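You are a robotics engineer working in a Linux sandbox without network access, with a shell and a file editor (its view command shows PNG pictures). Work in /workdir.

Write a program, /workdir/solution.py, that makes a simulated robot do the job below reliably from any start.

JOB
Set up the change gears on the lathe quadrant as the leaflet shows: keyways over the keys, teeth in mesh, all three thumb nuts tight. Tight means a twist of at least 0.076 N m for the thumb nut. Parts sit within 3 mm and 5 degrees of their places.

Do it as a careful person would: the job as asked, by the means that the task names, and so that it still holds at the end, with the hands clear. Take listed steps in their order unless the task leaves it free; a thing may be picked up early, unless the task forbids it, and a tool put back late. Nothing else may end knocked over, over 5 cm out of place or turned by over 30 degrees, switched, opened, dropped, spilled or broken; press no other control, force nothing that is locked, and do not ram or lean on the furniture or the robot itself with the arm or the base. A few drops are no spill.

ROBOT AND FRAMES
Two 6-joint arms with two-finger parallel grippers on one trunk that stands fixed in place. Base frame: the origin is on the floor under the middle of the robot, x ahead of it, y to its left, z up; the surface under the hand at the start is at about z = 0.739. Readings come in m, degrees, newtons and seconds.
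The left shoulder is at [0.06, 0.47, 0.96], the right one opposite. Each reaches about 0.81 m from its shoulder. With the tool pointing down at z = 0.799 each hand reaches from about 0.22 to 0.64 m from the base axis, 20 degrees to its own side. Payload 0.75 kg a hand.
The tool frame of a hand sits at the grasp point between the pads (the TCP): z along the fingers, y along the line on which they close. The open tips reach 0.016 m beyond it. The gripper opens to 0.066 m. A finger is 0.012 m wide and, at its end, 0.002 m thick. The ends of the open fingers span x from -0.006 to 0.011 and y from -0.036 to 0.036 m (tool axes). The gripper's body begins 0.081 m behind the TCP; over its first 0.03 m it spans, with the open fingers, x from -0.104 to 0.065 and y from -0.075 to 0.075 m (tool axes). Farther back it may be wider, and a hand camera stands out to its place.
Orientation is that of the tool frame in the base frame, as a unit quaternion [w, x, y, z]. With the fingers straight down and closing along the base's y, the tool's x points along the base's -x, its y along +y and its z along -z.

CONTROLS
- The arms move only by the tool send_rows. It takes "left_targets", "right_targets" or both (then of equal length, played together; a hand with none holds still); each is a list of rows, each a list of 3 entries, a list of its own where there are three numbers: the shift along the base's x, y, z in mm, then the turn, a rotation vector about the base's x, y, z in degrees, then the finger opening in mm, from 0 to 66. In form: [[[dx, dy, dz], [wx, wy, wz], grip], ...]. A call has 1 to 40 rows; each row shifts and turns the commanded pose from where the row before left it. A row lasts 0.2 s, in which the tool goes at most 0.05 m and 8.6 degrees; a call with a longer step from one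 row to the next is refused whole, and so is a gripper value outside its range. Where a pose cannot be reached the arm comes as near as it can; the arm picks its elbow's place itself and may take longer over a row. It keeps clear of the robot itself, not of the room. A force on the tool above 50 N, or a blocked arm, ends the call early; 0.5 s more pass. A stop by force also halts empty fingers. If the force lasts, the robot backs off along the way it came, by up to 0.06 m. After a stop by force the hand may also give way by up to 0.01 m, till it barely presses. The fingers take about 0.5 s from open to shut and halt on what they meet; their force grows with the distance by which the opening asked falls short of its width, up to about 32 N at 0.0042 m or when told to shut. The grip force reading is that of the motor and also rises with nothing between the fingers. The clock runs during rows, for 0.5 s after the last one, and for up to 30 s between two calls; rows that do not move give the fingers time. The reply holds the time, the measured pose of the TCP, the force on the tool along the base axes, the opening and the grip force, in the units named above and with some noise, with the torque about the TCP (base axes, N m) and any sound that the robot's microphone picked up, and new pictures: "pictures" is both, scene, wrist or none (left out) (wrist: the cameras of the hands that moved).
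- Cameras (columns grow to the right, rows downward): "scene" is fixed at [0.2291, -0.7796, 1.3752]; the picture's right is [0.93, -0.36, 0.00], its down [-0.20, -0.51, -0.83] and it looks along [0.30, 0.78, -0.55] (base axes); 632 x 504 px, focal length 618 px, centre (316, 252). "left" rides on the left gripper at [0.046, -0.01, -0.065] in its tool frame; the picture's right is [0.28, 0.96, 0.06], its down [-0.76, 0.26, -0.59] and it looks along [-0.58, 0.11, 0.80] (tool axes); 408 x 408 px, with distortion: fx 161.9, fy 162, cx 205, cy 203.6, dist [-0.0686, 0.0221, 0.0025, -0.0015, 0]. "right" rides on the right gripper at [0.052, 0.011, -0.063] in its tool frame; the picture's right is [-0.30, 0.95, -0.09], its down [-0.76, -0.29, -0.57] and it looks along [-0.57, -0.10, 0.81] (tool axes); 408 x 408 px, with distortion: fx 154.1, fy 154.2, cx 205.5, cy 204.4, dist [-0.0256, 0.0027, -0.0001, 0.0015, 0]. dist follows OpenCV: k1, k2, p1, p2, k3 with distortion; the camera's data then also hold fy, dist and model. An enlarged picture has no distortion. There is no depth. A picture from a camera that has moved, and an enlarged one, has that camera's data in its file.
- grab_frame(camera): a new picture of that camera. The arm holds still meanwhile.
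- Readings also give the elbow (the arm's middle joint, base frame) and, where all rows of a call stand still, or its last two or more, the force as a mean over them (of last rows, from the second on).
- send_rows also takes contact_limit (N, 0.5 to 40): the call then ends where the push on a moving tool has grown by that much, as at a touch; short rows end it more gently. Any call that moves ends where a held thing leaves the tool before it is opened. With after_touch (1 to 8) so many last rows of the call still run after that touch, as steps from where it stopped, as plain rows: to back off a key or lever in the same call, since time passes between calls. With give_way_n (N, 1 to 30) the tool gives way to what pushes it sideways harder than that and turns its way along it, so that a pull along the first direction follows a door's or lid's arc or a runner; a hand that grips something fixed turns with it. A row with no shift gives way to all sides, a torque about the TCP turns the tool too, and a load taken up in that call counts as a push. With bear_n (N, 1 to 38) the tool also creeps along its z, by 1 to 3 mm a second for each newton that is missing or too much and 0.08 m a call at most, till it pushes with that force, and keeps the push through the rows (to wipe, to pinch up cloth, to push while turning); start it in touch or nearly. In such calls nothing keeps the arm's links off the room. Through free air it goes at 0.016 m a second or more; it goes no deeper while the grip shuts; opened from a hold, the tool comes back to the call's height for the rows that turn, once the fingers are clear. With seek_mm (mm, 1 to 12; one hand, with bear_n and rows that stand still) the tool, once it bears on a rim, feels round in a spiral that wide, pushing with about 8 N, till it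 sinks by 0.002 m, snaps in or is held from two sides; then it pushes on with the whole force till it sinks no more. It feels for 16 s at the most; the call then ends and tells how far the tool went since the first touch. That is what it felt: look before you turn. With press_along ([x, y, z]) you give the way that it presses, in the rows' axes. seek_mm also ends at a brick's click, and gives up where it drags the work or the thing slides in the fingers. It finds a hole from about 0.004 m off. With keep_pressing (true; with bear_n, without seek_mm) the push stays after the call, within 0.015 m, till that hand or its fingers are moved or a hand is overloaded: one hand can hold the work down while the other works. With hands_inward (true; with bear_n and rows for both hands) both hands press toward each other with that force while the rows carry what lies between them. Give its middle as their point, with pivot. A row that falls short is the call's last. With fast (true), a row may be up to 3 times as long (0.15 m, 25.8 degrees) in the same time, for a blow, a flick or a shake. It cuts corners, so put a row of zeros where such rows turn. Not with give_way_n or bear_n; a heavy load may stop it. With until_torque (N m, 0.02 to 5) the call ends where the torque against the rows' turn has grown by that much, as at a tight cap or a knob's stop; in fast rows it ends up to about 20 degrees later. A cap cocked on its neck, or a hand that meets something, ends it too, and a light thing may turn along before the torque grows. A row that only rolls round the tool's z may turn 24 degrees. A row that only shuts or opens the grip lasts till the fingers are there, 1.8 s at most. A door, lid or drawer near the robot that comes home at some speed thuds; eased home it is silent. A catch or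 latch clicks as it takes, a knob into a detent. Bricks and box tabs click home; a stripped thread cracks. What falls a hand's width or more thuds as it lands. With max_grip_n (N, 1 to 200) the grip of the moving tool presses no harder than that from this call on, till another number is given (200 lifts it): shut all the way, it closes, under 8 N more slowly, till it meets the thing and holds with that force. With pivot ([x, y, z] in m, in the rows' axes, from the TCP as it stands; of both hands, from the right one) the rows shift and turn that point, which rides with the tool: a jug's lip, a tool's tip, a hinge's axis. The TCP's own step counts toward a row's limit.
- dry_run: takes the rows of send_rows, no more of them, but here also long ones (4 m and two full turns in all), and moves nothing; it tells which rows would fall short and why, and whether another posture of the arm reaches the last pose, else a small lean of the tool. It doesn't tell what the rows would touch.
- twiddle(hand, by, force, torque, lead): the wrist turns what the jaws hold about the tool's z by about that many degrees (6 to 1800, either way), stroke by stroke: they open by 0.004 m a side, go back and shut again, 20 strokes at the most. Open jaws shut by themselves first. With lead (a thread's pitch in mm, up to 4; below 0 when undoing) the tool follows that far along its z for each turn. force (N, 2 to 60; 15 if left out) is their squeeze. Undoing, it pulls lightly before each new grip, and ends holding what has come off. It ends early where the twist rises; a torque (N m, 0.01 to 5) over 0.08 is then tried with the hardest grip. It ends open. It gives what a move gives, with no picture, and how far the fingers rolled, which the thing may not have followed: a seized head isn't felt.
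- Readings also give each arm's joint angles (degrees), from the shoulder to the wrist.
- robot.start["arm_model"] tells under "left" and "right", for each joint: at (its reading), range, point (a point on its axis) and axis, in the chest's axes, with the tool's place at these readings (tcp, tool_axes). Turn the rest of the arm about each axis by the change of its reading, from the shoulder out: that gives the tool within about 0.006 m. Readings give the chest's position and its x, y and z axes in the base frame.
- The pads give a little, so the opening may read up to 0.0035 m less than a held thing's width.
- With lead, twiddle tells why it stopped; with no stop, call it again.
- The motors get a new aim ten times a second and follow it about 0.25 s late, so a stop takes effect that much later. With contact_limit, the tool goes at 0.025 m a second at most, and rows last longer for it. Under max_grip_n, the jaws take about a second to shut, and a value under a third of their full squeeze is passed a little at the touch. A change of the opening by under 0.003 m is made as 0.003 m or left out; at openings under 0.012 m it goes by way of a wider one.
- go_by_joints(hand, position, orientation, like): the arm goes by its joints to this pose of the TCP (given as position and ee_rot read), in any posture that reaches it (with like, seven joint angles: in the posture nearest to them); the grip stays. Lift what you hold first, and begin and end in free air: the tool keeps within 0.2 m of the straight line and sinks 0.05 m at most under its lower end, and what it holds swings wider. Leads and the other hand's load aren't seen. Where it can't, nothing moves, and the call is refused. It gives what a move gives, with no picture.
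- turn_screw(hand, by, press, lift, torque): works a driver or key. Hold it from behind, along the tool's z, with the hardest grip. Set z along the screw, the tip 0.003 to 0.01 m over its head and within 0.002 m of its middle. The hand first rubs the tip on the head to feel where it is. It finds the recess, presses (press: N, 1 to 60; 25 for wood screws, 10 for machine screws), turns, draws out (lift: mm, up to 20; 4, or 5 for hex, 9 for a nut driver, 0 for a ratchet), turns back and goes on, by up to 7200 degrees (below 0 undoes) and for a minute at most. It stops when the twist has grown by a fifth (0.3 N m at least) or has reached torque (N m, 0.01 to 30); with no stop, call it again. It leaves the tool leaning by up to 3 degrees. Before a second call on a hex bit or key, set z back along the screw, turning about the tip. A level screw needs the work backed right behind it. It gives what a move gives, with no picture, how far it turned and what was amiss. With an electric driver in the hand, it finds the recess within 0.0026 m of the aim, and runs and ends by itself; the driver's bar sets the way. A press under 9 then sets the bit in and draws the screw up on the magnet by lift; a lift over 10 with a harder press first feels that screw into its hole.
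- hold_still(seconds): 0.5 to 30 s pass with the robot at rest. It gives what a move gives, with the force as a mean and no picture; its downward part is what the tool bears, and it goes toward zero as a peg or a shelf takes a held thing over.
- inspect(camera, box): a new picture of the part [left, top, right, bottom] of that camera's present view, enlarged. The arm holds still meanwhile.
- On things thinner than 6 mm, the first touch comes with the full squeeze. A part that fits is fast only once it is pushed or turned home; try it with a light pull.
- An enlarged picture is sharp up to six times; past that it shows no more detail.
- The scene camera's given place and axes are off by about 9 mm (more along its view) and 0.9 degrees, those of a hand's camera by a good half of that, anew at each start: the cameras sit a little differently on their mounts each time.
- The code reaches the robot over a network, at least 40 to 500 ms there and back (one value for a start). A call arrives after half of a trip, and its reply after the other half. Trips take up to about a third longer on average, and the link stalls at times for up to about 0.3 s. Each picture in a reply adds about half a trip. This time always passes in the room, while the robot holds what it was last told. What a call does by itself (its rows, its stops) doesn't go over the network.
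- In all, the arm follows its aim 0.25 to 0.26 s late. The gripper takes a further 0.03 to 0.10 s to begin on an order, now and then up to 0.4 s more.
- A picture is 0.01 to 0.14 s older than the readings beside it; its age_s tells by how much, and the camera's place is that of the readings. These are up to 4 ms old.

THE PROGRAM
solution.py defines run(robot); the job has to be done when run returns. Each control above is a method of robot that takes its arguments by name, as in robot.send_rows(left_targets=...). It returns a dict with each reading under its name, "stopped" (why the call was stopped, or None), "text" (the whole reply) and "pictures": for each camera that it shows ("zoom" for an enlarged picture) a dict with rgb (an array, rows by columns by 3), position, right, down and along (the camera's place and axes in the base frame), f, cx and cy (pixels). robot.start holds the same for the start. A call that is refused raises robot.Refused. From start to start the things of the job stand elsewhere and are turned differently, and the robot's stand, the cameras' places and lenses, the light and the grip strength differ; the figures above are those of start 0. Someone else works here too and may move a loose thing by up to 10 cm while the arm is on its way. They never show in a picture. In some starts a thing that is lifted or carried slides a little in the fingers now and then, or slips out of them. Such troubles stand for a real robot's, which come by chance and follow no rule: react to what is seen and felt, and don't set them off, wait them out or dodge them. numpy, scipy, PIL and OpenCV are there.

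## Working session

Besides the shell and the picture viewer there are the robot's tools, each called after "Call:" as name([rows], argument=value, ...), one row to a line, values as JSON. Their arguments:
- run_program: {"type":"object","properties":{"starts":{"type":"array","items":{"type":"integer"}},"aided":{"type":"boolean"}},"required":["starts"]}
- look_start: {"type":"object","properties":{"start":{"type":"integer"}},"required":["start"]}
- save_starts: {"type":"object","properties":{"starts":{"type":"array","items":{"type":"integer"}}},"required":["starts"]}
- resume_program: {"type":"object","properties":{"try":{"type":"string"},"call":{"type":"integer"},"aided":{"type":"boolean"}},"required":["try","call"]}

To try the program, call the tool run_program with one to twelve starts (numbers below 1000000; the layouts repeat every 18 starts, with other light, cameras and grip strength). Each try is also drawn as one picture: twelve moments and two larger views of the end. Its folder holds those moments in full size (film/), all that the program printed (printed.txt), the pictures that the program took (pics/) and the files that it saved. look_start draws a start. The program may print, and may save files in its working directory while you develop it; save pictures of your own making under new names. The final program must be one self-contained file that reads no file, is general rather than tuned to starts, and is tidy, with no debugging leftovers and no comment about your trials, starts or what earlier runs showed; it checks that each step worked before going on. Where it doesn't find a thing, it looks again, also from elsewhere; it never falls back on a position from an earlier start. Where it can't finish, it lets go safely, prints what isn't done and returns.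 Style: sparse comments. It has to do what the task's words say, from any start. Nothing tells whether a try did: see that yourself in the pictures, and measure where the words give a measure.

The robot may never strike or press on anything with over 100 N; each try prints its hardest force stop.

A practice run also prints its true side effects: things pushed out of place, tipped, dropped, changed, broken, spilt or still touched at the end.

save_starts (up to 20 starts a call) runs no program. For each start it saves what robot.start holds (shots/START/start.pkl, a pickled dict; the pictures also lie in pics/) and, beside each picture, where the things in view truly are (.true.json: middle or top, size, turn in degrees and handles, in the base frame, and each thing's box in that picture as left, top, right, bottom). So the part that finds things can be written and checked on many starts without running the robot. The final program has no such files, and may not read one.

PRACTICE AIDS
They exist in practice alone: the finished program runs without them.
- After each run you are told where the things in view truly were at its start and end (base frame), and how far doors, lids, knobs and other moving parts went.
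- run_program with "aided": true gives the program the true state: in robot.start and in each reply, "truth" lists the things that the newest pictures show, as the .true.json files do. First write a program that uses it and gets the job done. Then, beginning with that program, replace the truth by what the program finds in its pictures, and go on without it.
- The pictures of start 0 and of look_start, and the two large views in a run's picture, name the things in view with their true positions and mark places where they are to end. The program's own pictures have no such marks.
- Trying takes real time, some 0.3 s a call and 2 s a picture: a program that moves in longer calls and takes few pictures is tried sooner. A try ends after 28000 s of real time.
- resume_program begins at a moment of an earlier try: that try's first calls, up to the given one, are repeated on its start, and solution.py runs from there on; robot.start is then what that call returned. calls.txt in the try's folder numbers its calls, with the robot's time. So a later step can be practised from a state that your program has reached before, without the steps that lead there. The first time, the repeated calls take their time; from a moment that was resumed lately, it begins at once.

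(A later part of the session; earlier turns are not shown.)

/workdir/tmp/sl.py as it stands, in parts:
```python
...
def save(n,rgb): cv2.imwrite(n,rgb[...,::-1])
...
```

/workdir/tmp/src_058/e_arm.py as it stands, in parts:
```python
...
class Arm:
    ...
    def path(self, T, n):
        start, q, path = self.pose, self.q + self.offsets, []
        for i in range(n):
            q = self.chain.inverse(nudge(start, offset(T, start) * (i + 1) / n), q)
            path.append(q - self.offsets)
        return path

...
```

View /workdir/tmp/last117.png

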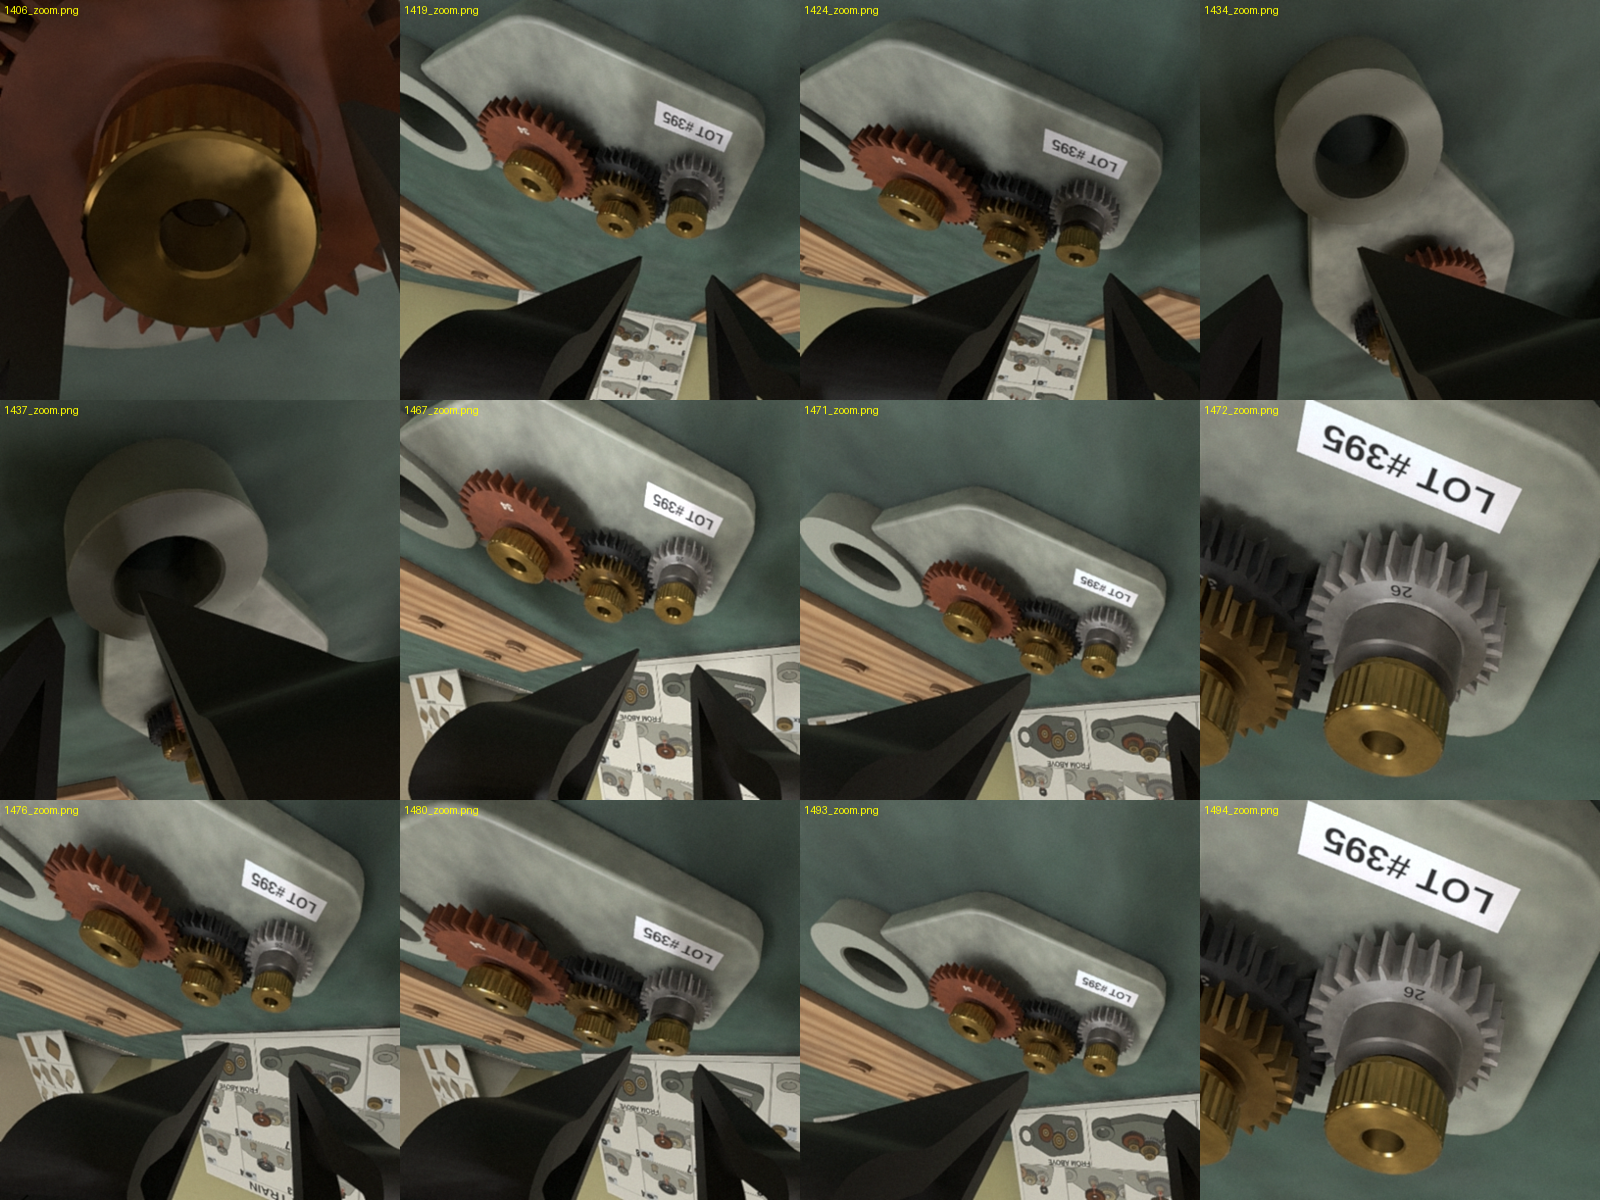

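```bash
cd /workdir; python3 - <<'E'
import glob,re,os,json
from PIL import Image, ImageDraw
W=Image.new('RGB',(4*450,3*450))
for i,s in enumerate(range(112,124)):
    fs=sorted(glob.glob(f'runs/059_start{s}/pics/*.png'),key=lambda f:int(os.path.basename(f).split('_')[0]))
    f=fs[-2]
    im=Image.open(f).convert('RGB'); im=im.resize((450,450)); ImageDraw.Draw(im).text((4,4),f'{s} '+os.path.basename(f),fill=(255,255,0))
    W.paste(im,(i%4*450,i//4*450))
    print(s,len(fs))
W.save('tmp/ends059.png')
E
head -5 runs/059_start120/calls.txt; cat runs/059_start*/calls.txt | awk '{ $1="";$2="";$3=""; print }' | sort | uniq -c | sort -rn | head -20; cat runs/059_start120/pics/$(ls runs/059_start120/pics | grep json | tail -1)
```

```text
112 293
113 293
114 310
115 292
116 271
117 296
118 307
119 288
120 333
121 298
122 287
123 333
1 0.9 s go_by_joints
2 2.0 s send_rows
3 6.1 s send_rows
4 7.2 s go_by_joints
5 8.3 s send_rows
  13878    send_rows
   3565    inspect
     70    go_by_joints
{"position": [0.2907, -0.0013, 0.8665], "right": [-0.9957, -0.0901, 0.0213], "down": [-0.0564, 0.7733, 0.6315], "along": [-0.0735, 0.6276, -0.775], "f": 898.8, "cx": 127.1, "cy": 264.9, "age_s": 0.026}
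```

View /workdir/tmp/ends059.png

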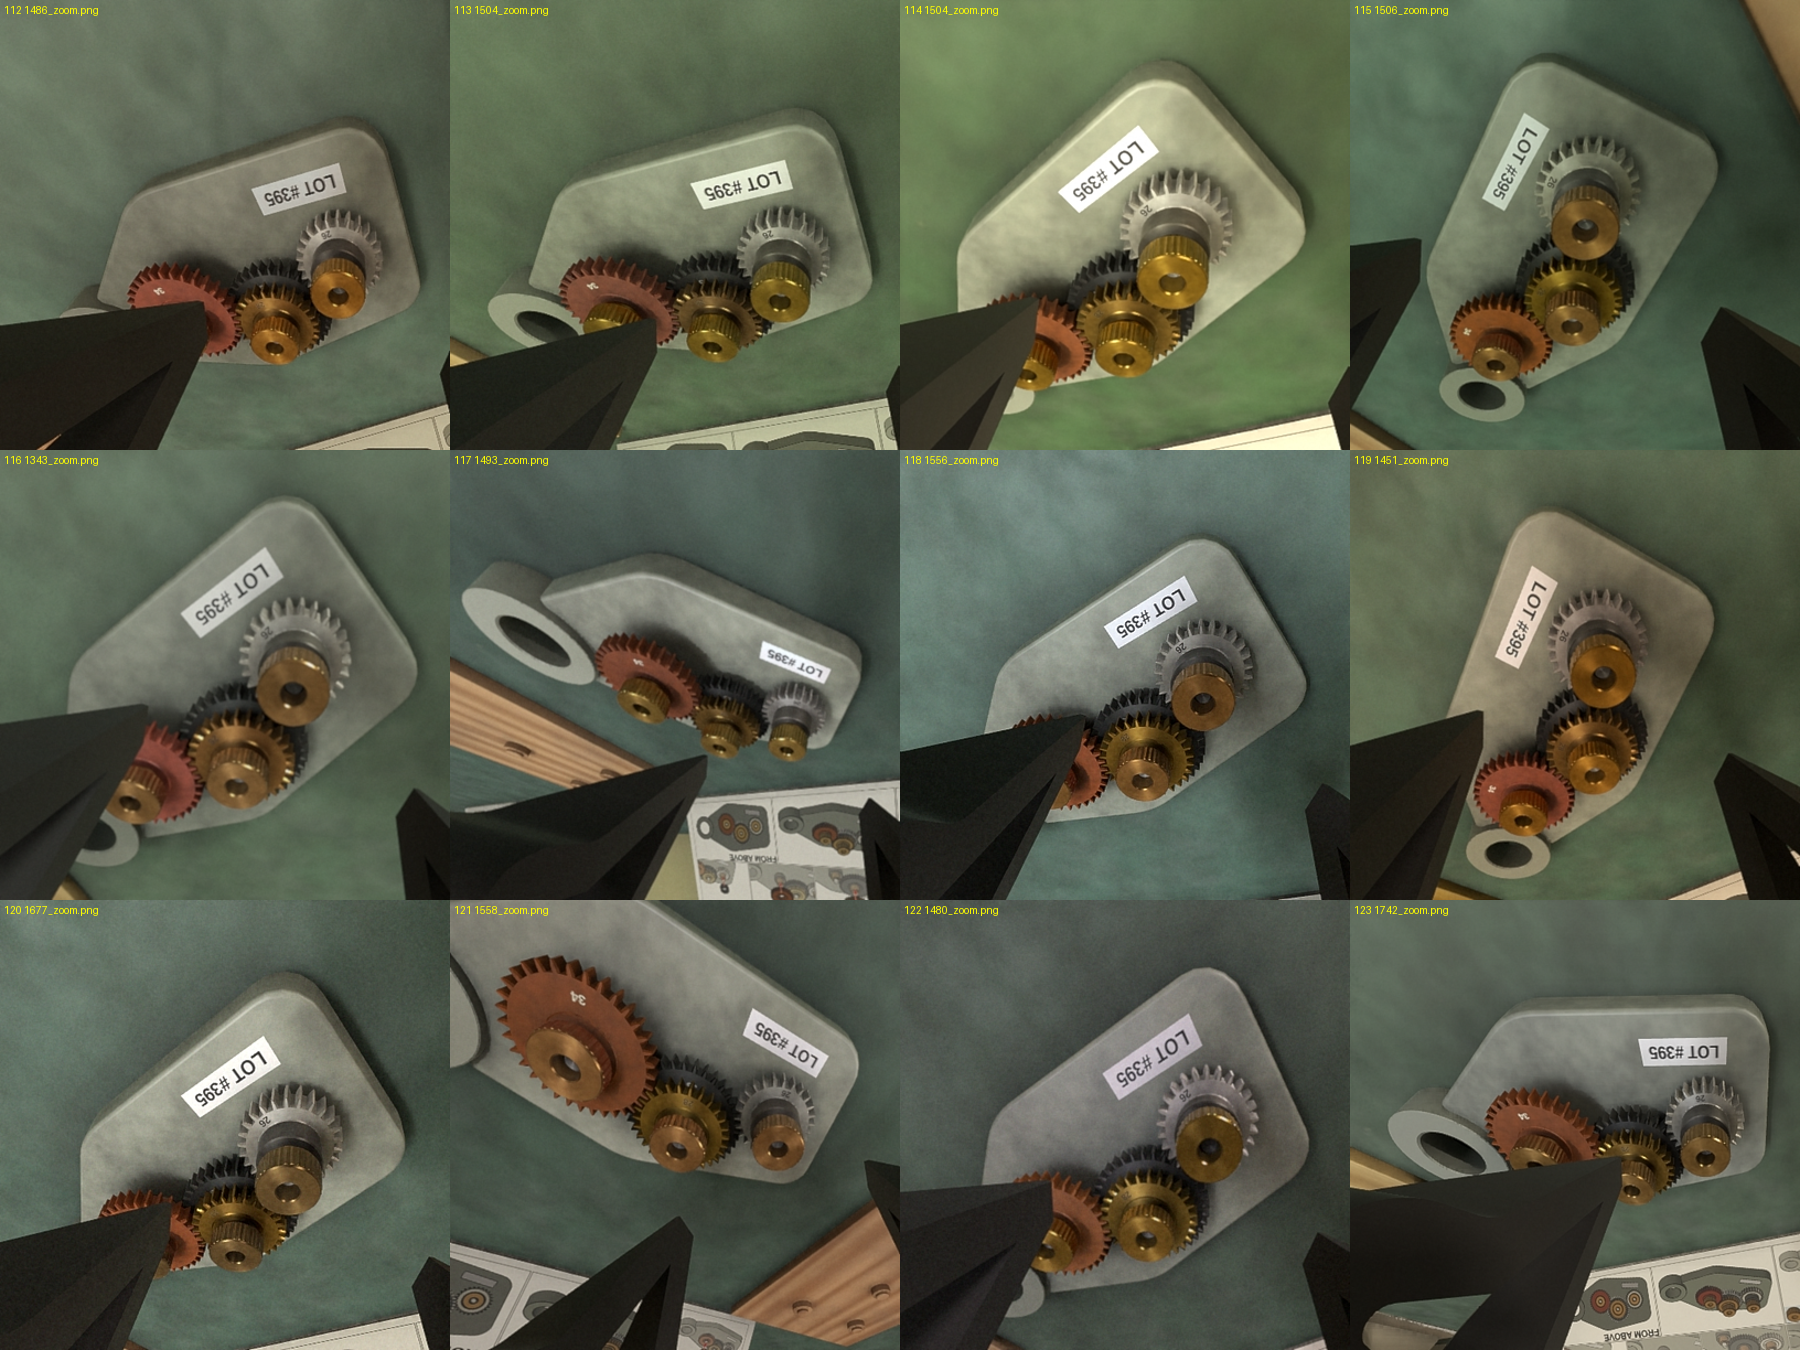

